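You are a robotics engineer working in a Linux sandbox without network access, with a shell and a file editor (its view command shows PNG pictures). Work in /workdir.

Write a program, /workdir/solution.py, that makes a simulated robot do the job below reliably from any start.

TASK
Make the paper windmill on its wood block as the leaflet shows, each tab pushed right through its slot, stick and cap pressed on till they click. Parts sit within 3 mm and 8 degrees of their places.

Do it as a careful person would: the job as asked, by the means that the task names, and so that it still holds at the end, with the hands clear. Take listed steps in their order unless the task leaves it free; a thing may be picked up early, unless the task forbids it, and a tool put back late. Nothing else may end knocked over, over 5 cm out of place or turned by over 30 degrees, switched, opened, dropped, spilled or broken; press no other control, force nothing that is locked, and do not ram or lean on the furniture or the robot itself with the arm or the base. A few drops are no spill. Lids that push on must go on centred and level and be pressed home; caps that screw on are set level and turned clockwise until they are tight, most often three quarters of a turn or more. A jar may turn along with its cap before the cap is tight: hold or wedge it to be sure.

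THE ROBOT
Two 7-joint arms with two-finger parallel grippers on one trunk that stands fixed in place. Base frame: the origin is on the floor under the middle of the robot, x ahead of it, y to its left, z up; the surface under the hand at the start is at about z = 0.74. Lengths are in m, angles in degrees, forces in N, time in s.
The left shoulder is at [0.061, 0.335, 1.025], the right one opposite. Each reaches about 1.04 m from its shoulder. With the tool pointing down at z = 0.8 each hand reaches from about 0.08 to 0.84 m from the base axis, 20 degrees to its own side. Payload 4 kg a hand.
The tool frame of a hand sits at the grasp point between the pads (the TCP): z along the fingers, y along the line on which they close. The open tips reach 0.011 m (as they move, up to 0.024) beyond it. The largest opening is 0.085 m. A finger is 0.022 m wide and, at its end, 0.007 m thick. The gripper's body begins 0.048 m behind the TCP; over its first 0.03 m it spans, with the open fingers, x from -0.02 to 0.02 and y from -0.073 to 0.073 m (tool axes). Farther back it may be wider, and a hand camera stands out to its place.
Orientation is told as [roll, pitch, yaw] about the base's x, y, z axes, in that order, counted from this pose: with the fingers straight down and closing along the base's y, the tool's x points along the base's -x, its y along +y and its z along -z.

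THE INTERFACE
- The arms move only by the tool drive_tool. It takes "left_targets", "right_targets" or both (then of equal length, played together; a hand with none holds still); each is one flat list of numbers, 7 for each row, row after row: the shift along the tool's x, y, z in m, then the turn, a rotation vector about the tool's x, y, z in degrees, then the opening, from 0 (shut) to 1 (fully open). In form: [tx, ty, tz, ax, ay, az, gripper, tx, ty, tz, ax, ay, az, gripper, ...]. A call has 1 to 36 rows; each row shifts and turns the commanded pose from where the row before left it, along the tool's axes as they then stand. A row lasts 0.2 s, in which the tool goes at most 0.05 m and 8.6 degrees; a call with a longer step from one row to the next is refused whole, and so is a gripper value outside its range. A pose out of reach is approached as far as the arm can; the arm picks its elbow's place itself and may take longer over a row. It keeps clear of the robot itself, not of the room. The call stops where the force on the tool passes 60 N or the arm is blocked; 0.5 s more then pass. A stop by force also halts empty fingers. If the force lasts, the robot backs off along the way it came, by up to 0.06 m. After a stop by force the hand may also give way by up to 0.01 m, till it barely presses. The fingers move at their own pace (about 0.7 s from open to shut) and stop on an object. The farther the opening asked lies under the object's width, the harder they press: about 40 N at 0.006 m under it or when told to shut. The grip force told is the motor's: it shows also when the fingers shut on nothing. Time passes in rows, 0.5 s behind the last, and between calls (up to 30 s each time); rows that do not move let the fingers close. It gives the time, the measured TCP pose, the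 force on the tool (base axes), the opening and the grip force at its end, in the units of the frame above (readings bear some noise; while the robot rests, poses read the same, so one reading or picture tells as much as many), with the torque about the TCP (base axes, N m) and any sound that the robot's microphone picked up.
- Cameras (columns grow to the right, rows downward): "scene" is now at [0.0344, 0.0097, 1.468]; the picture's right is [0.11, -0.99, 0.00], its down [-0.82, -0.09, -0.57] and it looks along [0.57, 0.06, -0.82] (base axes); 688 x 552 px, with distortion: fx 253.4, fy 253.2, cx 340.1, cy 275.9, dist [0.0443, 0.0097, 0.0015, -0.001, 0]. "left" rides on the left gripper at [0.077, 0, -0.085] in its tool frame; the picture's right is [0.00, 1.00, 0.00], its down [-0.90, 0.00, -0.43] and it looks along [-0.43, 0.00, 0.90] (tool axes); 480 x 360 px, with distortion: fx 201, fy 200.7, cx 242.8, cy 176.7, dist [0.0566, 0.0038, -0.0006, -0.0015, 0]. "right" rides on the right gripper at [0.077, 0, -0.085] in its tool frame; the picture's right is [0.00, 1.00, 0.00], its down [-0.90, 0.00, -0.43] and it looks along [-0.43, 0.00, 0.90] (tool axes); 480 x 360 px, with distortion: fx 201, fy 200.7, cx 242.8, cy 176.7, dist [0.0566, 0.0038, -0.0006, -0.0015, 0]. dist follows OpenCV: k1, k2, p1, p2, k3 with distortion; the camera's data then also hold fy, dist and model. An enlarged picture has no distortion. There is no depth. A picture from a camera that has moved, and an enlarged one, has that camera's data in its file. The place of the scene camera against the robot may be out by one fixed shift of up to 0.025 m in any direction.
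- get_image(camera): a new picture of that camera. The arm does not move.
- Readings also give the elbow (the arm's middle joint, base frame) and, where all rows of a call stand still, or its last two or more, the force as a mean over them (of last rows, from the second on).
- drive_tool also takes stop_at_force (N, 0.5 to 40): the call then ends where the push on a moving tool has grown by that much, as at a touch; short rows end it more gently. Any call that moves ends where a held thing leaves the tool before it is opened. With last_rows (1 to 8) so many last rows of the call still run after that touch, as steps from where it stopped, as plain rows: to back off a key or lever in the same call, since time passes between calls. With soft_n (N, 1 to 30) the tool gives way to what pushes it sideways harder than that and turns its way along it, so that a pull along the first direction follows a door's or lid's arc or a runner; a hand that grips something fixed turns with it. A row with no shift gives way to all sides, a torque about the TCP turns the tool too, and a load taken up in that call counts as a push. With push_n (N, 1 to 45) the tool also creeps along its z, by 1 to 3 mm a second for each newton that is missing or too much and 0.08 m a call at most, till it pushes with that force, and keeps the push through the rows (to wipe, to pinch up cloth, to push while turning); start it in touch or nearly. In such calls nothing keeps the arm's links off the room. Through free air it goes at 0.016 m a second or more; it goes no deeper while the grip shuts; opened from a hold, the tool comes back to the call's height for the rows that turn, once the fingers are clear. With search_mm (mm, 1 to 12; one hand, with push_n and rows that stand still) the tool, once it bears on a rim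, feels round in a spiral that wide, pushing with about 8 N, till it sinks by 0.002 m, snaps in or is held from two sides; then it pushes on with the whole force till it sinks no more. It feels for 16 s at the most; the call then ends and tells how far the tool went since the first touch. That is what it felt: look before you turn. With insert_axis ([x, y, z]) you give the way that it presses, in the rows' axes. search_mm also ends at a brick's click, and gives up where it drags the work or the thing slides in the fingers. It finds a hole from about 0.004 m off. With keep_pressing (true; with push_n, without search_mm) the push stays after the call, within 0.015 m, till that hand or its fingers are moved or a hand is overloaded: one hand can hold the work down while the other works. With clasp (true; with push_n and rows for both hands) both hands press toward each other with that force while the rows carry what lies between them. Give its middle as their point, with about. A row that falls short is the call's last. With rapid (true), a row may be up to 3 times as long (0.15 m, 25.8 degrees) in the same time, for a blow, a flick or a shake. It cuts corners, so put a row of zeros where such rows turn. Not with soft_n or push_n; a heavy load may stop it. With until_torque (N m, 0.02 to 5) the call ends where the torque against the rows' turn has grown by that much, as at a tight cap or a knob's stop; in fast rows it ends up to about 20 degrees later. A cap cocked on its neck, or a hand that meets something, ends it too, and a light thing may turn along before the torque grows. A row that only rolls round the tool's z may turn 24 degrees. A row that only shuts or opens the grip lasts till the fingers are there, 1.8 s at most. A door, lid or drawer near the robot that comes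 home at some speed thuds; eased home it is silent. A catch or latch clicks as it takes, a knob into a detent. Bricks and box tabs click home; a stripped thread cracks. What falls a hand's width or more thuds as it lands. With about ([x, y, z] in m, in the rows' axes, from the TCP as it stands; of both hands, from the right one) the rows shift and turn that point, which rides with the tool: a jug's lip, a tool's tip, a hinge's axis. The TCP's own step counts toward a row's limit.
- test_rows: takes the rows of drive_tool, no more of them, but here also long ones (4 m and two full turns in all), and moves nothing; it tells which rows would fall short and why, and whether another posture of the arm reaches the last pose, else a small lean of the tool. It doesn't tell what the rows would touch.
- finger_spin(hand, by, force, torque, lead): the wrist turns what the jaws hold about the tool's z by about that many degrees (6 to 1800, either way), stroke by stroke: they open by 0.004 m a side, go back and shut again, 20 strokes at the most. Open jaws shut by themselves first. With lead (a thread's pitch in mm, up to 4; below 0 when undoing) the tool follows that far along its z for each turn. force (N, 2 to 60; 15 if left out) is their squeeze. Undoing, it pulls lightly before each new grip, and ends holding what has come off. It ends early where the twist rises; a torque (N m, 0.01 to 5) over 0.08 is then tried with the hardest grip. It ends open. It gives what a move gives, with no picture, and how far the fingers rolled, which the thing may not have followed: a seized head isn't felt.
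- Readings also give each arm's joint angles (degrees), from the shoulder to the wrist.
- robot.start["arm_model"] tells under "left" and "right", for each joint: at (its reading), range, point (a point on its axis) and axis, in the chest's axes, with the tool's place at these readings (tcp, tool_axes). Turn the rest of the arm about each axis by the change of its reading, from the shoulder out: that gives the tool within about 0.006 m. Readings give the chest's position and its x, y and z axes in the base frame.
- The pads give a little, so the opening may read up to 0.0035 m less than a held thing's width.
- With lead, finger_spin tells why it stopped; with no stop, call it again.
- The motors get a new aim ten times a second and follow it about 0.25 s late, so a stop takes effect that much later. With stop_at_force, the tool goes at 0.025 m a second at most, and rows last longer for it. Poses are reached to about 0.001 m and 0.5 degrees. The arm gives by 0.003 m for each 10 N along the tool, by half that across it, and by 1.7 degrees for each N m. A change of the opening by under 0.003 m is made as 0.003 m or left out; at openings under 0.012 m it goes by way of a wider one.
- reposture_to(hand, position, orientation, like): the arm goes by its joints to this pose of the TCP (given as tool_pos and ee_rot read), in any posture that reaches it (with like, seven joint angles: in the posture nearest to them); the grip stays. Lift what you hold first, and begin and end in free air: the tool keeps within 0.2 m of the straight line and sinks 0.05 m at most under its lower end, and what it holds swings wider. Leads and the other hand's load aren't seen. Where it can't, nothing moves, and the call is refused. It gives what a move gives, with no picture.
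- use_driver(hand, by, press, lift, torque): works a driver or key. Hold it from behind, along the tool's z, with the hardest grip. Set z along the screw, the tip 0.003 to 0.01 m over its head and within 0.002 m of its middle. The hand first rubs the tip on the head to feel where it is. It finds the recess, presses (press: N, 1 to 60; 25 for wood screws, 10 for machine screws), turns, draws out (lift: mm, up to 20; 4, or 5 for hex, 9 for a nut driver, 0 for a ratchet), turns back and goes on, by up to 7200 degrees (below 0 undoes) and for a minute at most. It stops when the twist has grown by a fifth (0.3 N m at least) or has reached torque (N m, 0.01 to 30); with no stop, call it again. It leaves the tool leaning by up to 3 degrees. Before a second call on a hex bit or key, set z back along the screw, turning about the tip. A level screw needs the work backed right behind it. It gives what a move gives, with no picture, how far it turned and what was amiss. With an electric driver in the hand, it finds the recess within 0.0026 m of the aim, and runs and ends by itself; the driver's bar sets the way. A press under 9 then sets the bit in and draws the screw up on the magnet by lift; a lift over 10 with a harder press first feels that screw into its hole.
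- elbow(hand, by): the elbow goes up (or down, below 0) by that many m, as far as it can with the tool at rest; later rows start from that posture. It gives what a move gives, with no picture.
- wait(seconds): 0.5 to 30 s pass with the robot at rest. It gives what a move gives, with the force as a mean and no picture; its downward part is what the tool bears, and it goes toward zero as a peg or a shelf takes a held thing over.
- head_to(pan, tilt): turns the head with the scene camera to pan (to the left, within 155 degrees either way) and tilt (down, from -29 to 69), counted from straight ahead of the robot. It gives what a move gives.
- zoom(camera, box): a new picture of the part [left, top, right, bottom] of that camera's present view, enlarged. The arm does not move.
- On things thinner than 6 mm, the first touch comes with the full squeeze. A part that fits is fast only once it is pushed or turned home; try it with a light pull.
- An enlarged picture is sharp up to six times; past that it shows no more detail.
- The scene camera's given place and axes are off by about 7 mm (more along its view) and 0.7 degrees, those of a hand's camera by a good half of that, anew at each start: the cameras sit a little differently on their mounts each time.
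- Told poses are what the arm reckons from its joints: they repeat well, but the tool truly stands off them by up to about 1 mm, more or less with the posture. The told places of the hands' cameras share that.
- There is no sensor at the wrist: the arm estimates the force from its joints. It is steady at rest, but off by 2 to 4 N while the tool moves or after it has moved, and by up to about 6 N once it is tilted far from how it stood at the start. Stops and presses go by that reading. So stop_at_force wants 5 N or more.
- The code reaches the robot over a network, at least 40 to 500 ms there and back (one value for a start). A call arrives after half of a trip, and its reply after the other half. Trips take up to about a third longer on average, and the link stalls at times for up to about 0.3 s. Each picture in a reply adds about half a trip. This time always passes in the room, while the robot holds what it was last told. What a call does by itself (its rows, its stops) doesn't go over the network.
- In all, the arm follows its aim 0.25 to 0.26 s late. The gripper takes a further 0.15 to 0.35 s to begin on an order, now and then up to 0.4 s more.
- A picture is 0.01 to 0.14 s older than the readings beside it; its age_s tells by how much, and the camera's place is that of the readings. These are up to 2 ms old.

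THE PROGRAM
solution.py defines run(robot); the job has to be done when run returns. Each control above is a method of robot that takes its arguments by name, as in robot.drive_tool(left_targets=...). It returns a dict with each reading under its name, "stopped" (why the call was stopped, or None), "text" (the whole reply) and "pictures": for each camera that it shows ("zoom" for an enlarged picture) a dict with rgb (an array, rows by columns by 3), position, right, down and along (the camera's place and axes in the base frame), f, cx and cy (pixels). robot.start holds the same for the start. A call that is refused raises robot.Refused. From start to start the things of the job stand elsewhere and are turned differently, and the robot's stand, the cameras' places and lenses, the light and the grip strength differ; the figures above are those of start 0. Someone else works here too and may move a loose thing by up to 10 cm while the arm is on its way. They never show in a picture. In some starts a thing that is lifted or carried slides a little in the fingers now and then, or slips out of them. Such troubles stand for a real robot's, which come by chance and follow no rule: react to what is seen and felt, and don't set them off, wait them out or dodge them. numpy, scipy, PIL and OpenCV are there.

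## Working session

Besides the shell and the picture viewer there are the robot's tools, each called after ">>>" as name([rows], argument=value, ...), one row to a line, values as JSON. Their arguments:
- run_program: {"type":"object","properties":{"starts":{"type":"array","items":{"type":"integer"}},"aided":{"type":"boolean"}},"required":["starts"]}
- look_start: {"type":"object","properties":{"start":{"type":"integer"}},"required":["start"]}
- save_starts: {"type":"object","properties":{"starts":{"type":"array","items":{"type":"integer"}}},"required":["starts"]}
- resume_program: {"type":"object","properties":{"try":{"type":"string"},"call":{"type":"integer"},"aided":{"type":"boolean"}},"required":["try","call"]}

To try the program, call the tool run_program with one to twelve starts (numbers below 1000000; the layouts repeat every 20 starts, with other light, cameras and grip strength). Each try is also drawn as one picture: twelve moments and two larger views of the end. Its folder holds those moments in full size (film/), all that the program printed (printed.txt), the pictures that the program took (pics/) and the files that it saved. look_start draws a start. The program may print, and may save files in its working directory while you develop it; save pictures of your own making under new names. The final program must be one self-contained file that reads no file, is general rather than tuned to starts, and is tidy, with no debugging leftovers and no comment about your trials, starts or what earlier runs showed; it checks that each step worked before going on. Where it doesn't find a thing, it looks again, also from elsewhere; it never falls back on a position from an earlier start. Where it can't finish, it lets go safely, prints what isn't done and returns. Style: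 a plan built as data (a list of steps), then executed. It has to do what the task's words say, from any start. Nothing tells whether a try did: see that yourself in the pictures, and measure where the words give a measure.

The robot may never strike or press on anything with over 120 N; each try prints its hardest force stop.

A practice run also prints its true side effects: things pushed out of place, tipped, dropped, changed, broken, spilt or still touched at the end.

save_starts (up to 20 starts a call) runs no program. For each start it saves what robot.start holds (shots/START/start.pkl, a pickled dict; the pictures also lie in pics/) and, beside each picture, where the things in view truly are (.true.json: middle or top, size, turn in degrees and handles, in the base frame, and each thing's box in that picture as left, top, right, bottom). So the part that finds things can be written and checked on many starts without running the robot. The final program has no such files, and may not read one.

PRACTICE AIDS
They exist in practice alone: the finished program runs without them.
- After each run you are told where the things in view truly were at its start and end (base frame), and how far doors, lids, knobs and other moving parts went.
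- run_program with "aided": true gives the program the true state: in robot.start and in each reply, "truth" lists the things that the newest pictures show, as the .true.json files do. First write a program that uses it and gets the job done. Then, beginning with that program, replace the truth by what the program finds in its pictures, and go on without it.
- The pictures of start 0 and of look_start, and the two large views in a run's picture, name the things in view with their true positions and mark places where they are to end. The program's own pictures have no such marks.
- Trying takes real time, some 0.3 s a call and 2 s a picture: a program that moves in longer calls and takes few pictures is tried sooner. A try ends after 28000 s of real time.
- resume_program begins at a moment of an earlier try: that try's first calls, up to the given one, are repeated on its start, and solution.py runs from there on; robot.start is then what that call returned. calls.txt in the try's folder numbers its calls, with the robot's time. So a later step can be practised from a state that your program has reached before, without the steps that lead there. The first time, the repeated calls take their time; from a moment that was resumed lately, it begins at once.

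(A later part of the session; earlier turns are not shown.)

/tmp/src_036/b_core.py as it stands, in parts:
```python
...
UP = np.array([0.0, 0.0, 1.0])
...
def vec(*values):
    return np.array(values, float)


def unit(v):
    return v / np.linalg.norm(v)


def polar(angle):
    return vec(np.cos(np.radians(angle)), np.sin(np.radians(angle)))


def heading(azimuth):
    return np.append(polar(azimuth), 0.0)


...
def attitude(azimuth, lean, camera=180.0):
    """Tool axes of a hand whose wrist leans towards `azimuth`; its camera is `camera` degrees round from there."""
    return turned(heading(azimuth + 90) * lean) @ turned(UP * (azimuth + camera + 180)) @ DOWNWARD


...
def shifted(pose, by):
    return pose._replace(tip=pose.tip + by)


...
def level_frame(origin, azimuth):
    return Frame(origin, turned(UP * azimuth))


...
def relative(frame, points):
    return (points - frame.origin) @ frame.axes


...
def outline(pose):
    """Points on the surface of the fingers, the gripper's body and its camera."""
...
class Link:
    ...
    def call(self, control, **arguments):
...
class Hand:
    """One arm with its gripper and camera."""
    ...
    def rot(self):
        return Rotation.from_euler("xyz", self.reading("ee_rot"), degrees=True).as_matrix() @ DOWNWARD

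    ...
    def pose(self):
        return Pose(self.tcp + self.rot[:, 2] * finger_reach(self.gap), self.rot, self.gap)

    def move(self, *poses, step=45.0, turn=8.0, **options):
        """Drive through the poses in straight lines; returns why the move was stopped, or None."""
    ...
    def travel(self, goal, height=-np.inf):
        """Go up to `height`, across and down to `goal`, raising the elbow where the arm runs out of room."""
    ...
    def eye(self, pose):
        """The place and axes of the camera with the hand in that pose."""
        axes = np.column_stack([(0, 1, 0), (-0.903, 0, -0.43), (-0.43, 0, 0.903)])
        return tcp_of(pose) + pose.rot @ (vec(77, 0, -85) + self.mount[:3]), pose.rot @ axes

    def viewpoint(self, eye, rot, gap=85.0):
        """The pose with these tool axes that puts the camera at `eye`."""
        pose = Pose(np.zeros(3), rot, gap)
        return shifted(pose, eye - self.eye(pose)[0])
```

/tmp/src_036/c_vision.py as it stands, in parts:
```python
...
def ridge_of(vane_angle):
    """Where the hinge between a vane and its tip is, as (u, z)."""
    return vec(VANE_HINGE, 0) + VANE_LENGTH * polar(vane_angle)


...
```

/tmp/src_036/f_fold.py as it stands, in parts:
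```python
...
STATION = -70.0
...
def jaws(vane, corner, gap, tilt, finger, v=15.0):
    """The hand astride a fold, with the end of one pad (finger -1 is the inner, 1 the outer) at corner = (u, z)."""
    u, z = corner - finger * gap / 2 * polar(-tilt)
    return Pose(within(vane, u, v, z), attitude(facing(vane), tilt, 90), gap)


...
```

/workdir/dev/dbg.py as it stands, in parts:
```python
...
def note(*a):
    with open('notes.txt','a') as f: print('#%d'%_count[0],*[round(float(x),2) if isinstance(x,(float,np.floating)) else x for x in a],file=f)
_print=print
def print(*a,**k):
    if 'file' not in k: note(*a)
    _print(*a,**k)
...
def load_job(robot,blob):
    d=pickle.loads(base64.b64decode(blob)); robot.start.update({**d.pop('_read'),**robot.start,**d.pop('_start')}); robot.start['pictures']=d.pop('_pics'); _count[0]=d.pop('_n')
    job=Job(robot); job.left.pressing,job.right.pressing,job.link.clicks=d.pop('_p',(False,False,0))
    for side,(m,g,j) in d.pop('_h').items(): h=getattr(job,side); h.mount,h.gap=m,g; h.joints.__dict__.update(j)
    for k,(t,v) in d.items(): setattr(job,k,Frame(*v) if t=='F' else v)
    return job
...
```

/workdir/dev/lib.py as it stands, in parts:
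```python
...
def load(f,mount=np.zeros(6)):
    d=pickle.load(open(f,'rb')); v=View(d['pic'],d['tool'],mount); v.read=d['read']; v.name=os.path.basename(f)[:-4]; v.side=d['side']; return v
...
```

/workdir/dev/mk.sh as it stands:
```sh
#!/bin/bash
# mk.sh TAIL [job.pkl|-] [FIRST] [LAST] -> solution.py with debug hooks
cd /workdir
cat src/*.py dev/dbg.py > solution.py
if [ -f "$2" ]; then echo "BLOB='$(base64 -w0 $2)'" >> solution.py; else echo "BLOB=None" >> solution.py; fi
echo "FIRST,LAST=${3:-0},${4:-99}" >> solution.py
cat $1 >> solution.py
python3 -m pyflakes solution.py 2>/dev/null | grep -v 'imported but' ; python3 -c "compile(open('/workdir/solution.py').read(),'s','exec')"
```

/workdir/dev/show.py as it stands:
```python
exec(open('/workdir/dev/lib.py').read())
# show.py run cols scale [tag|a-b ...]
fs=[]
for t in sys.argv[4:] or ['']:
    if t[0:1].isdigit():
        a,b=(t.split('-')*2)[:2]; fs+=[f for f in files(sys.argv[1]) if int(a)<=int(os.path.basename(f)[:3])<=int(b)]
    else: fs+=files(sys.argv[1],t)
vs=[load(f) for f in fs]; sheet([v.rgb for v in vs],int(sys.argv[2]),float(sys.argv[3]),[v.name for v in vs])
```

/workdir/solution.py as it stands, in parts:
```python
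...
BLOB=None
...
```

```bash
cd /workdir; for s in 32 33 34 35 36 37 38 39 40 41 42 43; do echo "$s: "; grep -E '^#[0-9]+ (C |\(\()' runs/036_start$s/notes.txt | sed -E 's/^#[0-9]+ //; s/\(\(([0-9]+)[^ ]* [^ ]+ [^ ]+ /\1: /' | awk '{ if ($1=="C") printf "\n   "; printf "%s %s/%s F%d%s  ", $1,$2,$3,$7,($9>c && $1!="C")?"*":""; c=$9 }'; echo; done | grep -v '^$' | cut -c1-190 | head -75
```

```text
32: 
   C 53.7/137.1 F2  66: 68.6/152.2 F2  69: 70.2/151.7 F2  72: 72.1/151.4 F2  75: 73.4/151.9 F4*  
   C 52.5/139.0 F3  66: 68.7/154.2 F2  69: 70.6/153.7 F4*  
   C 53.0/136.5 F3  66: 76.1/152.1 F4*  
   C 54.1/138.7 F4  66: 65.5/154.6 F3  69: 69.4/152.4 F3  72: 71.2/151.9 F3  75: 71.2/153.3 F3*  
33: 
   C 51.9/145.1 F1  66: 65.6/155.3 F2  69: 68.0/154.6 F2  72: 70.5/153.7 F4*  
   C 52.1/140.9 F1  66: 56.1/140.2 F19  69: 78.0/151.5 F9*  
   C 49.5/140.2 F0  66: 67.3/154.8 F3  69: 69.0/154.2 F2  72: 70.6/153.7 F3*  
   C 51.5/139.8 F1  66: 67.1/154.4 F1  69: 66.9/154.9 F2  72: 71.0/153.5 F2*  
34: 
   C 53.7/135.5 F0  66: 67.4/153.8 F1  69: 69.3/152.7 F1  72: 73.1/152.0 F2*  
   C 54.0/140.1 F2  66: 66.1/150.5 F3  69: 67.0/149.9 F2  72: 70.8/148.7 F2  75: 73.4/149.2 F1  78: 74.2/148.4 F1  80: 74.3/148.6 F2  
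   C 52.7/136.8 F1  66: 67.6/153.9 F2  69: 68.9/153.1 F2  72: 70.4/152.6 F3  75: 72.2/152.6 F3*  
   C 51.9/138.4 F0  66: 67.7/152.7 F1  69: 68.9/152.5 F1  72: 71.2/151.8 F2  75: 74.8/150.8 F3*  
   C 53.4/139.5 F2  66: 67.3/153.5 F1  69: 68.5/151.7 F1  72: 71.2/152.7 F2  75: 71.0/153.5 F3*  
35: 
   C 51.4/138.5 F2  66: 66.1/154.8 F1  69: 68.0/154.0 F2  72: 71.1/152.9 F2  75: 71.2/153.6 F4*  
   C 51.9/142.9 F3  66: 66.5/154.4 F2  69: 68.8/153.9 F2  72: 70.6/152.7 F0  75: 73.7/151.7 F3*  
   C 50.6/141.5 F2  66: 65.4/155.4 F2  69: 68.9/152.3 F2  72: 71.2/152.6 F1  75: 73.3/152.1 F2*  
   C 52.8/143.8 F1  66: 67.2/153.6 F3  69: 68.8/153.5 F1  72: 72.8/152.2 F3*  
36: 
   C 52.4/139.6 F1  66: 70.0/153.9 F3  69: 70.3/153.8 F6*  
   C 54.4/142.2 F2  66: 70.7/153.1 F3  69: 70.9/153.6 F3*  
   C 53.8/143.1 F2  66: 64.5/151.3 F1  69: 65.8/150.2 F3  72: 71.9/149.4 F2  75: 74.2/148.9 F3  78: 74.2/148.9 F5  80: 80.1/149.9 F5*  
   C 54.1/142.8 F2  66: 69.4/153.1 F2  69: 72.5/152.4 F4*  
37: 
   C 51.3/141.2 F2  66: 67.2/153.4 F1  69: 68.6/153.3 F1  72: 71.8/152.7 F0  75: 72.0/152.8 F3*  
   C 53.3/139.2 F2  66: 69.3/152.1 F1  69: 71.0/152.8 F2  72: 73.1/152.0 F2*  
   C 53.9/140.9 F1  66: 69.1/152.9 F1  69: 73.3/152.0 F1*  
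   C 52.9/143.0 F4  66: 67.0/152.5 F2  69: 68.5/151.2 F1  72: 70.2/150.3 F1  75: 77.8/148.9 F1*  
38: 
   C 51.1/140.2 F2  66: 67.0/153.3 F1  69: 68.7/152.9 F2  72: 70.4/152.9 F1  75: 71.2/153.3 F3*  
   C 56.3/136.1 F1  66: 61.2/133.7 F22  69: 63.1/134.3 F39  72: 81.7/148.7 F24*  
   C 50.3/145.2 F0  66: 64.8/154.7 F0  69: 66.4/155.1 F0  72: 72.2/153.2 F2*  
   C 52.3/138.6 F0  66: 66.6/153.6 F0  69: 68.4/152.5 F1  72: 70.2/153.0 F1  75: 72.9/152.1 F2  78: 72.9/152.1 F3*  
39: 
   C 53.2/137.8 F2  66: 66.7/152.8 F2  69: 68.6/152.1 F2  72: 75.9/150.4 F1*  
   C 55.4/135.5 F3  66: 61.2/135.1 F16  69: 81.4/148.9 F6*  
   C 53.1/137.2 F3  66: 67.1/151.5 F3  69: 69.0/151.6 F3  72: 76.0/150.0 F2*  
   C 53.6/135.9 F3  66: 67.5/152.1 F2  69: 69.3/152.2 F3  72: 70.2/151.7 F2  75: 73.4/151.9 F1*  
40: 
   C 52.2/140.1 F2  66: 64.3/152.7 F2  69: 67.6/151.1 F2  72: 70.0/150.8 F1  75: 72.7/150.7 F2  78: 73.8/151.1 F3  80: 73.4/151.7 F4*  
   C 56.8/2.6 F2  66: 71.4/5.2 F5  69: 74.7/3.9 F8  72: 78.1/2.7 F10  75: 79.5/3.1 F14  78: 81.2/2.6 F17  80: 82.3/2.7 F21  
   C -13.0/63.9 F1  66: -13.0/63.9 F1  69: -13.0/63.9 F1  72: -13.0/63.9 F2  75: -13.0/63.9 F1  78: -13.0/63.9 F0  80: -13.0/63.9 F1  
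   C -13.1/55.3 F0  66: -13.1/55.3 F1  69: -13.1/55.3 F1  72: -13.1/55.3 F1  75: -13.1/55.3 F1  78: -13.0/55.3 F1  80: -13.0/55.3 F2  
   C -13.0/53.6 F0  66: -13.0/53.6 F1  69: -13.0/53.6 F0  72: -13.0/53.6 F1  75: -13.0/53.6 F0  78: -13.0/53.6 F1  80: -13.0/53.6 F0  
41: 
   C 49.3/142.8 F5  66: 66.0/154.3 F2  69: 68.6/154.1 F2  72: 70.8/153.7 F1*  
   C 50.1/141.5 F4  66: 66.6/154.7 F2  69: 68.8/153.2 F1  72: 71.7/152.1 F1  75: 72.7/152.4 F3*  
   C 52.4/141.3 F4  66: 67.3/153.4 F2  69: 71.0/152.9 F1  72: 72.5/152.8 F2*  
   C 52.1/141.5 F4  66: 66.7/153.3 F1  69: 69.1/153.5 F0  72: 72.1/152.2 F2  75: 72.5/152.4 F2*  
42: 
   C 51.2/138.8 F1  66: 66.0/153.6 F1  69: 67.5/153.3 F1  72: 72.0/151.7 F1  75: 73.5/151.9 F2*  
   C 53.5/142.2 F1  66: 69.4/152.6 F0  69: 71.8/152.9 F2*  
   C 53.7/139.3 F1  66: 67.0/152.7 F1  69: 71.3/151.5 F2  72: 74.8/150.9 F2*  
   C 54.0/140.8 F2  66: 67.1/152.0 F2  69: 68.8/152.3 F2  72: 70.7/152.1 F1  75: 74.3/151.4 F2*  
43: 
   C 52.3/141.3 F1  66: 65.6/154.5 F2  69: 67.5/153.8 F2  72: 72.9/152.7 F2*  
   C 53.2/141.8 F2  66: 70.8/152.7 F3  69: 70.2/153.2 F3  72: 70.7/153.6 F1*  
   C 52.8/141.6 F3  66: 68.1/153.8 F2  69: 68.9/153.3 F1  72: 72.7/152.6 F0*  
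   C 53.3/139.8 F1  66: 66.4/154.7 F3  69: 67.2/154.2 F1  72: 70.2/153.7 F3  75: 70.4/153.8 F1*  
```

```bash
cd /workdir
cat > dev/x5.py <<'E'
def run(robot):
    job=load_job(robot,BLOB); TAG[0]='x'; job.link.readings.update(robot.start); job.right.gap=34.0; job.now=1
    def show(t):
        r=job.link.readings; _print(t,r['t'],job.left.pose.tip.round(1),r['left_ee_rot'],r['left_wrist_force'],r['left_torque'],r['left_joint angles'],r['left_grip_width'],r['left_finger_force'])
    show('start')
    vane=level_frame(job.hub.origin,-69)
    try: job.right.travel(jaws(vane,vec(70,62),0,45,0,22))
    except Failed as e: _print(e)
    _print(job.link.readings['text'][:300]); show('after')
    for i in range(3): job.link.call('wait',seconds=0.5); show('wait')
E
dev/mk.sh dev/x5.py runs/036_start39/job_s11.pkl
```

```text
(no output)
```

>>> resume_program(try="036_start39", call=151, aided=true)

```text
start 39: the program ran to its end; ended at 373 s after 4 calls; force stops 1, the hardest at 60 N; side effects: pw wheel is still touched; picture: runs/037_start39/film.png
truly, at the start (base frame, m): hub bead middle [0.614, 0.177, 0.757], turned 45.0 degrees; hub bead middle [0.613, 0.354, 0.757], turned -97.0 degrees; windmill card middle [0.475, 0.065, 0.776], turned -45.0 degrees; pinned stick middle [0.477, 0.23, 0.781], turned 0.0 degrees; pin cap middle [0.598, 0.292, 0.76], turned 45.0 degrees; windmill card fourth tip middle [0.421, -0.021, 0.776], turned to -0.0 degrees (shut 149.0, open 0.0); windmill card fourth vane middle [0.461, -0.007, 0.776], turned to -0.0 degrees (shut 80.0, open 0.0); windmill card third vane middle [0.403, 0.079, 0.776], turned to -0.0 degrees (shut 80.0, open 0.0); windmill card third tip middle [0.389, 0.119, 0.776],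 turned to -0.0 degrees (shut 149.0, open 0.0); windmill card second tip middle [0.529, 0.151, 0.776], turned to -0.0 degrees (shut 149.0, open 0.0); paper windmill board middle [0.475, -0.055, 0.765], turned -90.0 degrees; windmill card second vane middle [0.489, 0.137, 0.776], turned to -0.0 degrees (shut 80.0, open 0.0); windmill card first vane middle [0.547, 0.051, 0.776], turned to -0.0 degrees (shut 80.0, open 0.0); windmill card first tip middle [0.561, 0.011, 0.776], turned to -0.0 degrees (shut 149.0, open 0.0)
truly, at the end (base frame, m): hub bead middle [0.475, -0.175, 0.799], turned -59.0 degrees; hub bead middle [0.613, 0.354, 0.757], turned -97.0 degrees; windmill card middle [0.475, -0.175, 0.806], turned -157.0 degrees; pinned stick middle [0.475, -0.237, 0.809], turned -90.0 degrees; pin cap middle [0.598, 0.292, 0.76], turned 45.0 degrees; windmill card first tip middle [0.449, -0.21, 0.826], turned to 149.9 degrees (shut 149.0, open 0.0); windmill card second tip middle [0.51, -0.2, 0.826], turned to 148.9 degrees (shut 149.0, open 0.0); windmill card second vane middle [0.531, -0.202, 0.822], turned to 81.3 degrees (shut 80.0, open 0.0); windmill card first vane middle [0.447, -0.231, 0.822], turned to 79.0 degrees (shut 80.0, open 0.0); windmill card fourth vane middle [0.414, -0.134, 0.806], turned to -0.2 degrees (shut 80.0, open 0.0); windmill card third vane middle [0.516, -0.114, 0.806], turned to -0.1 degrees (shut 80.0, open 0.0); windmill card fourth tip middle [0.416, -0.092, 0.806], turned to -0.4 degrees (shut 149.0, open 0.0); windmill card third tip middle [0.558, -0.116, 0.806], turned to -0.0 degrees (shut 149.0, open 0.0); paper windmill board middle [0.475, -0.055, 0.765], turned -90.0 degrees; bamboo handle middle [0.475, -0.348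, 0.791], turned -90.0 degrees; paper windmill leaflet middle [0.853, -0.152, 0.873], turned -96.0 degrees
truly, parts that move: windmill card fourth tip turns from 149 (shut) to 0 (open) degrees: -0 at the start, -0.5 to -0 on the way, -0.4 at the end; windmill card fourth vane turns from 80 (shut) to 0 (open) degrees: -0 at the start, -0.2 to -0 on the way, -0.2 at the end; windmill card third vane turns from 80 (shut) to 0 (open) degrees: -0 at the start, -0.1 to -0 on the way, -0.1 at the end; windmill card third tip turns from 149 (shut) to 0 (open) degrees: -0 at the start, -0 to -0 on the way, -0 at the end; windmill card second tip turns from 149 (shut) to 0 (open) degrees: -0 at the start, -0 to 148.9 on the way, 148.9 at the end; windmill card second vane turns from 80 (shut) to 0 (open) degrees: -0 at the start, -3.5 to 96.4 on the way, 81.3 at the end; windmill card first vane turns from 80 (shut) to 0 (open) degrees: -0 at the start, -0 to 93.9 on the way, 79 at the end; windmill card first tip turns from 149 (shut) to 0 (open) degrees: -0 at the start, -0 to 152.8 on the way, 149.9 at the end
start 366.5 [ 478.1 -184.8  812.5] [0.0, -40.7, -69.9] [-0.7, -1.0, 18.5] [0.16, -0.13, -0.15] [18.0, 51.2, -38.4, 102.2, -68.4, -7.5, -74.5] 0.0088 0.1
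   call 129 stopped in row 1 (left hand): the force on the tool passed its limit at 60 N (the readings
the right hand was stopped on its way: stopped in row 1 (left hand): the force on the tool passed its limit at 60 N (the readings are from after the stop); the commanded pose is now the measured one
t: 367.6
left_tool_pos: [0.4732, -0.1697, 0.8323]
left_ee_rot: [0.1, -40.9, -70.0]
left_wrist_force: [-0.4, 1.0, 1.3]
left_torque: [-0.23, -0.44, -0.05]
left_grip_width: 0.0088
left_finger_force: 0.1
left_joint angles: [17.5, 51.4, -39.1, 102.3, -67.7, -7.9, -74.8]
left_elbow: [0.3732, 0.2382, 1.291
after 367.6 [ 478.7 -184.8  813.7] [0.1, -40.9, -70.0] [-0.4, 1.0, 1.3] [-0.23, -0.44, -0.05] [17.5, 51.4, -39.1, 102.3, -67.7, -7.9, -74.8] 0.0088 0.1
wait 369.3 [ 478.4 -185.1  813.7] [0.1, -40.9, -70.0] [-0.3, 0.8, 1.5] [-0.25, -0.45, -0.05] [17.6, 51.3, -38.9, 102.3, -67.9, -7.9, -74.7] 0.0088 0.3
wait 370.9 [ 478.3 -185.2  813.7] [0.1, -40.9, -70.0] [-0.4, 0.6, 1.6] [-0.25, -0.45, -0.05] [17.6, 51.3, -39.0, 102.3, -67.9, -7.8, -74.7] 0.0088 0.2
wait 372.4 [ 478.2 -185.2  813.6] [0.1, -40.9, -70.0] [-0.4, 0.6, 1.6] [-0.25, -0.43, -0.06] [17.6, 51.3, -39.0, 102.3, -67.9, -7.8, -74.7] 0.0088 0.6
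```

```bash
cd /workdir; cat > dev/x5.py <<'E'
def run(robot):
    job=load_job(robot,BLOB); TAG[0]='x'; job.link.readings.update(robot.start); job.right.gap=34.0; job.now=1
    def show(t):
        r=job.link.readings; note(t,r['t'],job.left.pose.tip.round(1),r['left_ee_rot'],r['left_wrist_force'],r['left_torque'],r['left_joint angles'],r['left_grip_width'])
    show('start')
    for i in range(2): job.link.call('wait',seconds=0.5); show('wait')
    for i in range(2): job.right.move(job.right.pose); show('still')
    vane=level_frame(job.hub.origin,-69)
    try: job.right.travel(jaws(vane,vec(70,62),0,45,0,22))
    except Failed as e: note(e)
    show('after')
    for i in range(12):
        s=job.right.move(shifted(job.right.pose,UP*(10 if i%2 else -10))); show(str(s)[:20])
        if s: break
E
dev/mk.sh dev/x5.py runs/036_start39/job_s11.pkl
```

```text
(no output)
```

>>> resume_program(try="036_start39", call=151)

```text
start 39: the program ran to its end; ended at 390 s after 17 calls; force stops 1, the hardest at 60 N; side effects: pw wheel is still touched; picture: runs/038_start39/film.png
truly, at the start (base frame, m): hub bead middle [0.614, 0.177, 0.757], turned 45.0 degrees; hub bead middle [0.613, 0.354, 0.757], turned -97.0 degrees; windmill card middle [0.475, 0.065, 0.776], turned -45.0 degrees; pinned stick middle [0.477, 0.23, 0.781], turned 0.0 degrees; pin cap middle [0.598, 0.292, 0.76], turned 45.0 degrees; windmill card fourth tip middle [0.421, -0.021, 0.776], turned to -0.0 degrees (shut 149.0, open 0.0); windmill card fourth vane middle [0.461, -0.007, 0.776], turned to -0.0 degrees (shut 80.0, open 0.0); windmill card third vane middle [0.403, 0.079, 0.776], turned to -0.0 degrees (shut 80.0, open 0.0); windmill card third tip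 middle [0.389, 0.119, 0.776], turned to -0.0 degrees (shut 149.0, open 0.0); windmill card second tip middle [0.529, 0.151, 0.776], turned to -0.0 degrees (shut 149.0, open 0.0); paper windmill board middle [0.475, -0.055, 0.765], turned -90.0 degrees; windmill card second vane middle [0.489, 0.137, 0.776], turned to -0.0 degrees (shut 80.0, open 0.0); windmill card first vane middle [0.547, 0.051, 0.776], turned to -0.0 degrees (shut 80.0, open 0.0); windmill card first tip middle [0.561, 0.011, 0.776], turned to -0.0 degrees (shut 149.0, open 0.0)
truly, at the end (base frame, m): hub bead middle [0.613, 0.354, 0.757], turned -97.0 degrees; windmill card middle [0.475, -0.175, 0.806], turned -158.0 degrees; pinned stick middle [0.475, -0.237, 0.809], turned -90.0 degrees; pin cap middle [0.598, 0.292, 0.76], turned 45.0 degrees; windmill card first tip middle [0.449, -0.211, 0.826], turned to 149.8 degrees (shut 149.0, open 0.0); windmill card second tip middle [0.51, -0.201, 0.826], turned to 148.7 degrees (shut 149.0, open 0.0); windmill card first vane middle [0.447, -0.231, 0.822], turned to 78.9 degrees (shut 80.0, open 0.0); windmill card second vane middle [0.531, -0.203, 0.822], turned to 81.2 degrees (shut 80.0, open 0.0); windmill card fourth vane middle [0.414, -0.134, 0.806], turned to -0.2 degrees (shut 80.0, open 0.0); windmill card third vane middle [0.516, -0.114, 0.806], turned to -0.1 degrees (shut 80.0, open 0.0); windmill card fourth tip middle [0.416, -0.092, 0.806], turned to -0.4 degrees (shut 149.0, open 0.0); windmill card third tip middle [0.559, -0.116, 0.806], turned to -0.0 degrees (shut 149.0, open 0.0); paper windmill board middle [0.475, -0.055, 0.765], turned -90.0 degrees; bamboo handle middle [0.475, -0.348, 0.791], turned -90.0 degrees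; paper windmill leaflet middle [0.853, -0.152, 0.873], turned -96.0 degrees
truly, parts that move: windmill card fourth tip turns from 149 (shut) to 0 (open) degrees: -0 at the start, -0.4 to -0 on the way, -0.4 at the end; windmill card fourth vane turns from 80 (shut) to 0 (open) degrees: -0 at the start, -0.2 to -0 on the way, -0.2 at the end; windmill card third vane turns from 80 (shut) to 0 (open) degrees: -0 at the start, -0.1 to -0 on the way, -0.1 at the end; windmill card third tip turns from 149 (shut) to 0 (open) degrees: -0 at the start, -0 to -0 on the way, -0 at the end; windmill card second tip turns from 149 (shut) to 0 (open) degrees: -0 at the start, -0 to 148.9 on the way, 148.7 at the end; windmill card second vane turns from 80 (shut) to 0 (open) degrees: -0 at the start, -0 to 81.3 on the way, 81.2 at the end; windmill card first vane turns from 80 (shut) to 0 (open) degrees: -0 at the start, -0 to 79.1 on the way, 78.9 at the end; windmill card first tip turns from 149 (shut) to 0 (open) degrees: -0 at the start, -0 to 150 on the way, 149.8 at the end
   call 129 stopped (left hand): the force on the tool passed its limit at 60 N (the readings are from
```

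```bash
cd /workdir; cut -c1-190 runs/038_start39/notes.txt
```

```text
#128 start 366.5 [ 478.1 -184.8  812.5] [0.0, -40.7, -69.9] [-0.7, -1.0, 18.5] [0.16, -0.13, -0.15] [18.0, 51.2, -38.4, 102.2, -68.4, -7.5, -74.5] 0.01
#129    call 129 stopped (left hand): the force on the tool passed its limit at 60 N (the readings are from
#129 wait 367.6 [ 478.8 -185.   813.6] [0.1, -40.9, -69.9] [-0.4, 1.1, 1.4] [-0.24, -0.44, -0.05] [17.5, 51.4, -39.0, 102.2, -67.8, -7.9, -74.7] 0.01
#130 wait 369.3 [ 478.5 -185.2  813.6] [0.1, -40.9, -70.0] [-0.3, 0.8, 1.5] [-0.26, -0.44, -0.05] [17.7, 51.3, -38.9, 102.2, -67.9, -7.8, -74.7] 0.01
#131 still 370.6 [ 478.4 -185.3  813.6] [0.1, -40.9, -70.0] [-0.4, 0.7, 1.5] [-0.26, -0.44, -0.05] [17.7, 51.3, -38.9, 102.2, -67.9, -7.8, -74.7] 0.01
#132 still 371.9 [ 478.3 -185.3  813.6] [0.1, -40.9, -70.0] [-0.4, 0.6, 1.5] [-0.26, -0.44, -0.07] [17.7, 51.3, -38.9, 102.2, -67.9, -7.8, -74.7] 0.01
#133 after 374.3 [ 478.2 -185.3  813.6] [0.1, -40.9, -70.0] [-0.9, 0.4, 1.7] [-0.23, -0.41, -0.01] [17.7, 51.3, -38.9, 102.2, -67.9, -7.8, -74.7] 0.01
#134 None 375.6 [ 478.2 -185.3  813.6] [0.1, -40.9, -70.0] [-0.9, 0.4, 1.6] [-0.23, -0.41, -0.02] [17.7, 51.3, -38.9, 102.2, -67.9, -7.8, -74.7] 0.01
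#135 None 376.8 [ 478.2 -185.3  813.6] [0.1, -40.9, -70.0] [-0.9, 0.4, 1.7] [-0.22, -0.4, -0.01] [17.7, 51.3, -38.9, 102.2, -67.9, -7.8, -74.7] 0.01
#136 None 378.1 [ 478.2 -185.3  813.6] [0.1, -40.9, -70.0] [-0.9, 0.4, 1.6] [-0.24, -0.42, -0.01] [17.7, 51.3, -38.9, 102.2, -67.9, -7.8, -74.7] 0.01
#137 None 379.4 [ 478.2 -185.3  813.6] [0.1, -40.9, -70.0] [-0.9, 0.5, 1.7] [-0.24, -0.41, -0.01] [17.7, 51.3, -38.9, 102.2, -67.9, -7.8, -74.7] 0.01
#138 None 380.6 [ 478.2 -185.3  813.6] [0.1, -40.9, -70.0] [-0.9, 0.4, 1.6] [-0.24, -0.42, -0.02] [17.7, 51.3, -38.9, 102.2, -67.9, -7.8, -74.7] 0.01
#139 None 381.8 [ 478.2 -185.3  813.6] [0.1, -40.9, -70.0] [-0.9, 0.4, 1.6] [-0.23, -0.41, 0.0] [17.7, 51.3, -38.9, 102.2, -67.9, -7.8, -74.7] 0.01
#140 None 383.1 [ 478.2 -185.3  813.6] [0.1, -40.9, -70.0] [-0.9, 0.3, 1.5] [-0.22, -0.4, -0.01] [17.7, 51.3, -38.9, 102.2, -67.9, -7.8, -74.7] 0.01
#141 None 384.3 [ 478.2 -185.3  813.6] [0.1, -40.9, -70.0] [-0.8, 0.4, 1.7] [-0.22, -0.42, -0.01] [17.7, 51.3, -38.9, 102.2, -67.9, -7.8, -74.7] 0.01
#142 None 385.5 [ 478.2 -185.3  813.6] [0.1, -40.9, -70.0] [-0.8, 0.5, 1.6] [-0.22, -0.41, -0.01] [17.7, 51.3, -38.9, 102.2, -67.9, -7.8, -74.7] 0.01
#143 None 386.8 [ 478.2 -185.3  813.6] [0.1, -40.9, -70.0] [-0.9, 0.5, 1.6] [-0.26, -0.41, -0.02] [17.7, 51.3, -38.9, 102.2, -67.9, -7.8, -74.7] 0.01
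#144 None 388.1 [ 478.2 -185.3  813.6] [0.1, -40.9, -70.0] [-0.9, 0.5, 1.5] [-0.22, -0.4, -0.02] [17.7, 51.3, -38.9, 102.2, -67.9, -7.8, -74.7] 0.01
#145 None 389.3 [ 478.2 -185.2  813.6] [0.1, -40.9, -70.0] [-0.8, 0.4, 1.7] [-0.24, -0.41, -0.02] [17.7, 51.3, -38.9, 102.2, -67.9, -7.8, -74.7] 0.01
```

```bash
cd /workdir; cat dev/lib.py; cat /tmp/t5.py; python3 - <<'E'
import pickle,glob
for f in sorted(glob.glob('/workdir/runs/036_start34/v/*_s1[0-3].pkl')):
    d=pickle.load(open(f,'rb')); t={x['name']:x for x in d['read'].get('truth',[])}
    c=t.get('windmill card'); s=t.get('pinned stick'); h=t.get('bamboo handle')
    print(f[-11:-4], *[(x['centre'],x.get('tilt'),x.get('yaw')) if x else None for x in (c,s,h)])
print(c)
E
grep -E 'hub|wheel|clamp|card left' runs/036_start34/notes.txt | head -24
```

```text
import glob,pickle,sys,os
from PIL import Image, ImageDraw
for _f in sorted(glob.glob('/workdir/src/*.py')): exec(compile(open(_f).read(),_f,'exec'))
np.set_printoptions(linewidth=200,suppress=True,precision=2)
def files(run,tag=''): return sorted(glob.glob(f'/workdir/runs/{run}*/v/*{tag}.pkl'))
def load(f,mount=np.zeros(6)):
    d=pickle.load(open(f,'rb')); v=View(d['pic'],d['tool'],mount); v.read=d['read']; v.name=os.path.basename(f)[:-4]; v.side=d['side']; return v
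def sheet(ims,cols,scale=1,names=None,out='/tmp/m.png'):
    ims=[Image.fromarray(np.clip(i,0,255).astype(np.uint8)).convert('RGB') for i in ims]
    ims=[i.resize((int(i.width*scale),int(i.height*scale)),Image.LANCZOS) for i in ims]
    w=max(i.width for i in ims); h=max(i.height for i in ims); M=Image.new('RGB',(w*cols,h*((len(ims)+cols-1)//cols)))
    for k,i in enumerate(ims):
        if names: ImageDraw.Draw(i).text((3,3),names[k],fill=(0,255,0))
        M.paste(i,((k%cols)*w,(k//cols)*h))
    M.save(out)
def calib(run,tag='cal',z=776):
    vs=[load(f) for f in files(run,tag)]
    gs=[turned_nearest(find_hub(v,v.towards(v.origin+v.ray((240,180)),z),40),-45) for v in vs]
    return fit_card(vs,gs,True)
def gridded(P,step=10):
    im=np.clip(P.rgb,0,255).astype(np.uint8).copy(); n=P.middle
    for k in range(-40,41):
        x=int(round(n[0]+k*step/P.grain)); y=int(round(n[1]+k*step/P.grain))
        if 0<=x<im.shape[1]: im[::3,x]=(0,255,0); cv2.putText(im,str(k*step),(x+2,22),0,0.35,(0,255,255))
        if 0<=y<im.shape[0]: im[y,::3]=(0,255,0); cv2.putText(im,str(k*step),(2,y-2),0,0.35,(0,255,255))
    return im
exec(open('/workdir/dev/lib.py').read())
last=None
for f in sorted(glob.glob(f'runs/{sys.argv[1]}/v/*.pkl')):
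    v=load(f); d={t['name']:t for t in v.read.get('truth',[])}
    o=[(n[-6:],[round(1000*x) for x in d[n]['centre']],d[n]['tilt']) for n in ('bamboo handle','pinned stick','windmill card') if n in d]
    k=[x for x in o if x[0]=='handle']
    if k and k!=last: print(v.name,v.read['t'],*o); last=k
095_s10 ([0.424, -0.175, 0.806], 0, -53.0) ([0.425, -0.237, 0.809], 0, -90.0) ([0.425, -0.348, 0.791], 0, -90.0)
097_s10 ([0.424, -0.175, 0.806], 0, -53.0) ([0.425, -0.237, 0.809], 0, -90.0) ([0.425, -0.348, 0.791], 0, -90.0)
099_s10 ([0.424, -0.175, 0.806], 0, -53.0) ([0.425, -0.237, 0.809], 0, -90.0) ([0.425, -0.348, 0.791], 0, -90.0)
101_s10 ([0.424, -0.175, 0.806], 0, -53.0) ([0.425, -0.237, 0.809], 0, -90.0) ([0.425, -0.348, 0.791], 0, -90.0)
102_s10 ([0.424, -0.175, 0.806], 0, -53.0) ([0.425, -0.237, 0.809], 0, -90.0) ([0.425, -0.348, 0.791], 0, -90.0)
107_s11 ([0.426, -0.176, 0.805], 1, -52.0) ([0.425, -0.237, 0.809], 0, -90.0) ([0.425, -0.348, 0.791], 0, -90.0)
113_s11 ([0.426, -0.175, 0.806], 1, -71.0) ([0.425, -0.237, 0.809], 0, -90.0) ([0.425, -0.348, 0.791], 0, -90.0)
116_s11 ([0.426, -0.176, 0.805], 0, -71.0) ([0.426, -0.237, 0.809], 1, -90.0) ([0.425, -0.349, 0.791], 1, -90.0)
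133_s11 ([0.426, -0.176, 0.805], 0, -70.0) ([0.426, -0.237, 0.809], 1, -90.0) ([0.425, -0.349, 0.791], 1, -90.0)
139_s11 ([0.426, -0.176, 0.805], 0, -69.0) ([0.426, -0.237, 0.809], 1, -90.0) ([0.425, -0.349, 0.791], 1, -90.0)
142_s12 ([0.423, -0.175, 0.805], 1, -69.0) ([0.424, -0.237, 0.809], 1, -90.0) ([0.425, -0.348, 0.791], 1, -90.0)
148_s12 ([0.424, -0.174, 0.806], 0, -160.0) ([0.424, -0.237, 0.809], 0, -90.0) ([0.425, -0.348, 0.791], 0, -90.0)
152_s12 ([0.427, -0.176, 0.805], 0, -160.0) ([0.426, -0.237, 0.809], 1, -90.0) ([0.425, -0.349, 0.791], 1, -90.0)
171_s12 ([0.426, -0.174, 0.805], 1, -160.0) ([0.425, -0.237, 0.809], 0, -90.0) ([0.425, -0.348, 0.791], 0, -90.0)
175_s12 ([0.427, -0.175, 0.805], 0, -160.0) ([0.426, -0.237, 0.809], 1, -90.0) ([0.425, -0.348, 0.791], 1, -90.0)
190_s12 ([0.427, -0.175, 0.805], 0, -159.0) ([0.426, -0.237, 0.809], 1, -90.0) ([0.425, -0.348, 0.791], 1, -90.0)
193_s13 ([0.426, -0.174, 0.806], 1, -159.0) ([0.426, -0.237, 0.809], 0, -90.0) ([0.425, -0.348, 0.791], 0, -90.0)
199_s13 ([0.424, -0.175, 0.806], 3, 109.0) ([0.425, -0.237, 0.809], 0, -90.0) ([0.425, -0.348, 0.791], 0, -90.0)
203_s13 ([0.424, -0.176, 0.805], 0, 110.0) ([0.425, -0.237, 0.809], 1, -90.0) ([0.425, -0.349, 0.791], 1, -90.0)
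221_s13 ([0.425, -0.176, 0.805], 0, 111.0) ([0.425, -0.237, 0.809], 1, -90.0) ([0.425, -0.349, 0.791], 1, -90.0)
{'name': 'windmill card', 'centre': [0.425, -0.176, 0.805], 'size': [0.279, 0.279, 0.001], 'yaw': 111.0, 'tilt': 0, 'foot_top_z': [0.803, 0.807]}
#90 card left [-0.42  0.46  0.18] [-0.14  0.22 -0.19]
#102 hub [0.71 0.57 0.62] -0.3 [ 2.56  3.15 -3.52  0.27 -0.02  0.07] 1.0
#105 clamp [ 0.61  0.76 -0.67] [ 0.4  1.4 10.7] 8.4
#107 wheel [ 0.77 -0.34 -0.46 -0.18  0.16] 0.71
#113 wheel [  1.01   0.73  -0.66  -0.35 -10.04] 0.72
#115 clamp [ 1.43 -1.23 -1.27] [-0.8  4.8 22.4] 8.4
#116 wheel [ 0.   -1.31  0.82  0.22  0.16] 0.7
#133 wheel [ 0.41  0.1   0.37 -0.13  0.9 ] 0.64
#139 wheel [0.15 0.03 0.36 0.23 1.54] 0.62
#141 clamp [-1.05 -0.17 -0.98] [ 2.  -0.8 10. ] 8.4
#142 wheel [-3.56  1.93 -0.72 -1.05  0.17] 0.64
#148 wheel [  0.78   0.81   0.09   0.27 -45.72] 0.61
#150 clamp [ 0.3 -1.9 -1.2] [-1.5  2.9 21.7] 8.4
#152 wheel [ 3.56 -2.53  0.46 -0.26 -0.04] 0.66
#169 clamp [-1.04  0.57 -0.88] [ 0.3 -2.1  9.7] 8.4
#171 wheel [-1.72  2.39 -0.63 -0.23  0.15] 0.53
#173 clamp [ 0.61 -0.93 -1.26] [-2.4  2.1 21.9] 8.8
#175 wheel [ 1.72 -1.61  0.44 -0.26  0.01] 0.59
#190 wheel [-0.31 -0.02 -0.09 -0.1   1.13] 0.59
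#192 clamp [-0.3   0.66 -1.13] [ 0.1 -2.9  9.9] 8.4
#193 wheel [-0.64  1.75 -0.89 -0.08 -0.38] 0.55
#199 wheel [ -2.88  -0.88  -2.14   0.21 -46.01] 0.61
#201 clamp [ 1.67 -0.55 -1.24] [ 0.7  2.9 20.3] 8.4
#203 wheel [ 1.3  -2.29  0.35  0.35  0.24] 0.63
```

```bash
cd /workdir
python3 - <<'E'
exec(open('/workdir/dev/lib.py').read())
h=Hand.__new__(Hand); h.mount=np.zeros(6)
hub=level_frame(vec(0,0,0),STATION); middle=15*heading(STATION)
pose=h.viewpoint(middle, attitude(STATION,30,90),60.0); _,down,along=h.eye(pose)[1].T
p=shifted(pose,-220*unit(along-0.15*down))
print(relative(hub,p.tip), relative(hub,h.eye(p)[0]))
for s in(-1,1): print(relative(hub,p.tip+s*30*p.rot[:,1]))
o=relative(hub,outline(p)); print(o[np.argsort(o[:,2])[:6]])
for a,b in((45,57),(47,4),(45,85)): print(ridge_of(a)+50.3*polar(a+b))
E
python3 dev/show.py 036_start40 3 0.9 172-195; python3 dev/show.py 036_start34 2 0.9 171-175; cp /tmp/m.png /tmp/m2.png;  python3 dev/show.py 036_start40 2 0.9 172-195
```

```text
[ 68.29 -12.93  92.3 ] [120.23  64.07 182.27]
[ 42.31 -12.93 107.3 ]
[ 94.27 -12.93  77.3 ]
[[100.33 -16.93  73.8 ]
 [100.33  -8.93  73.8 ]
 [100.33  -1.93  73.8 ]
 [100.33 -23.93  73.8 ]
 [109.03  -8.93  76.86]
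 [109.03  -1.93  76.86]]
[58.73 74.59]
[99.94 65.35]
[36.85 63.92]
```

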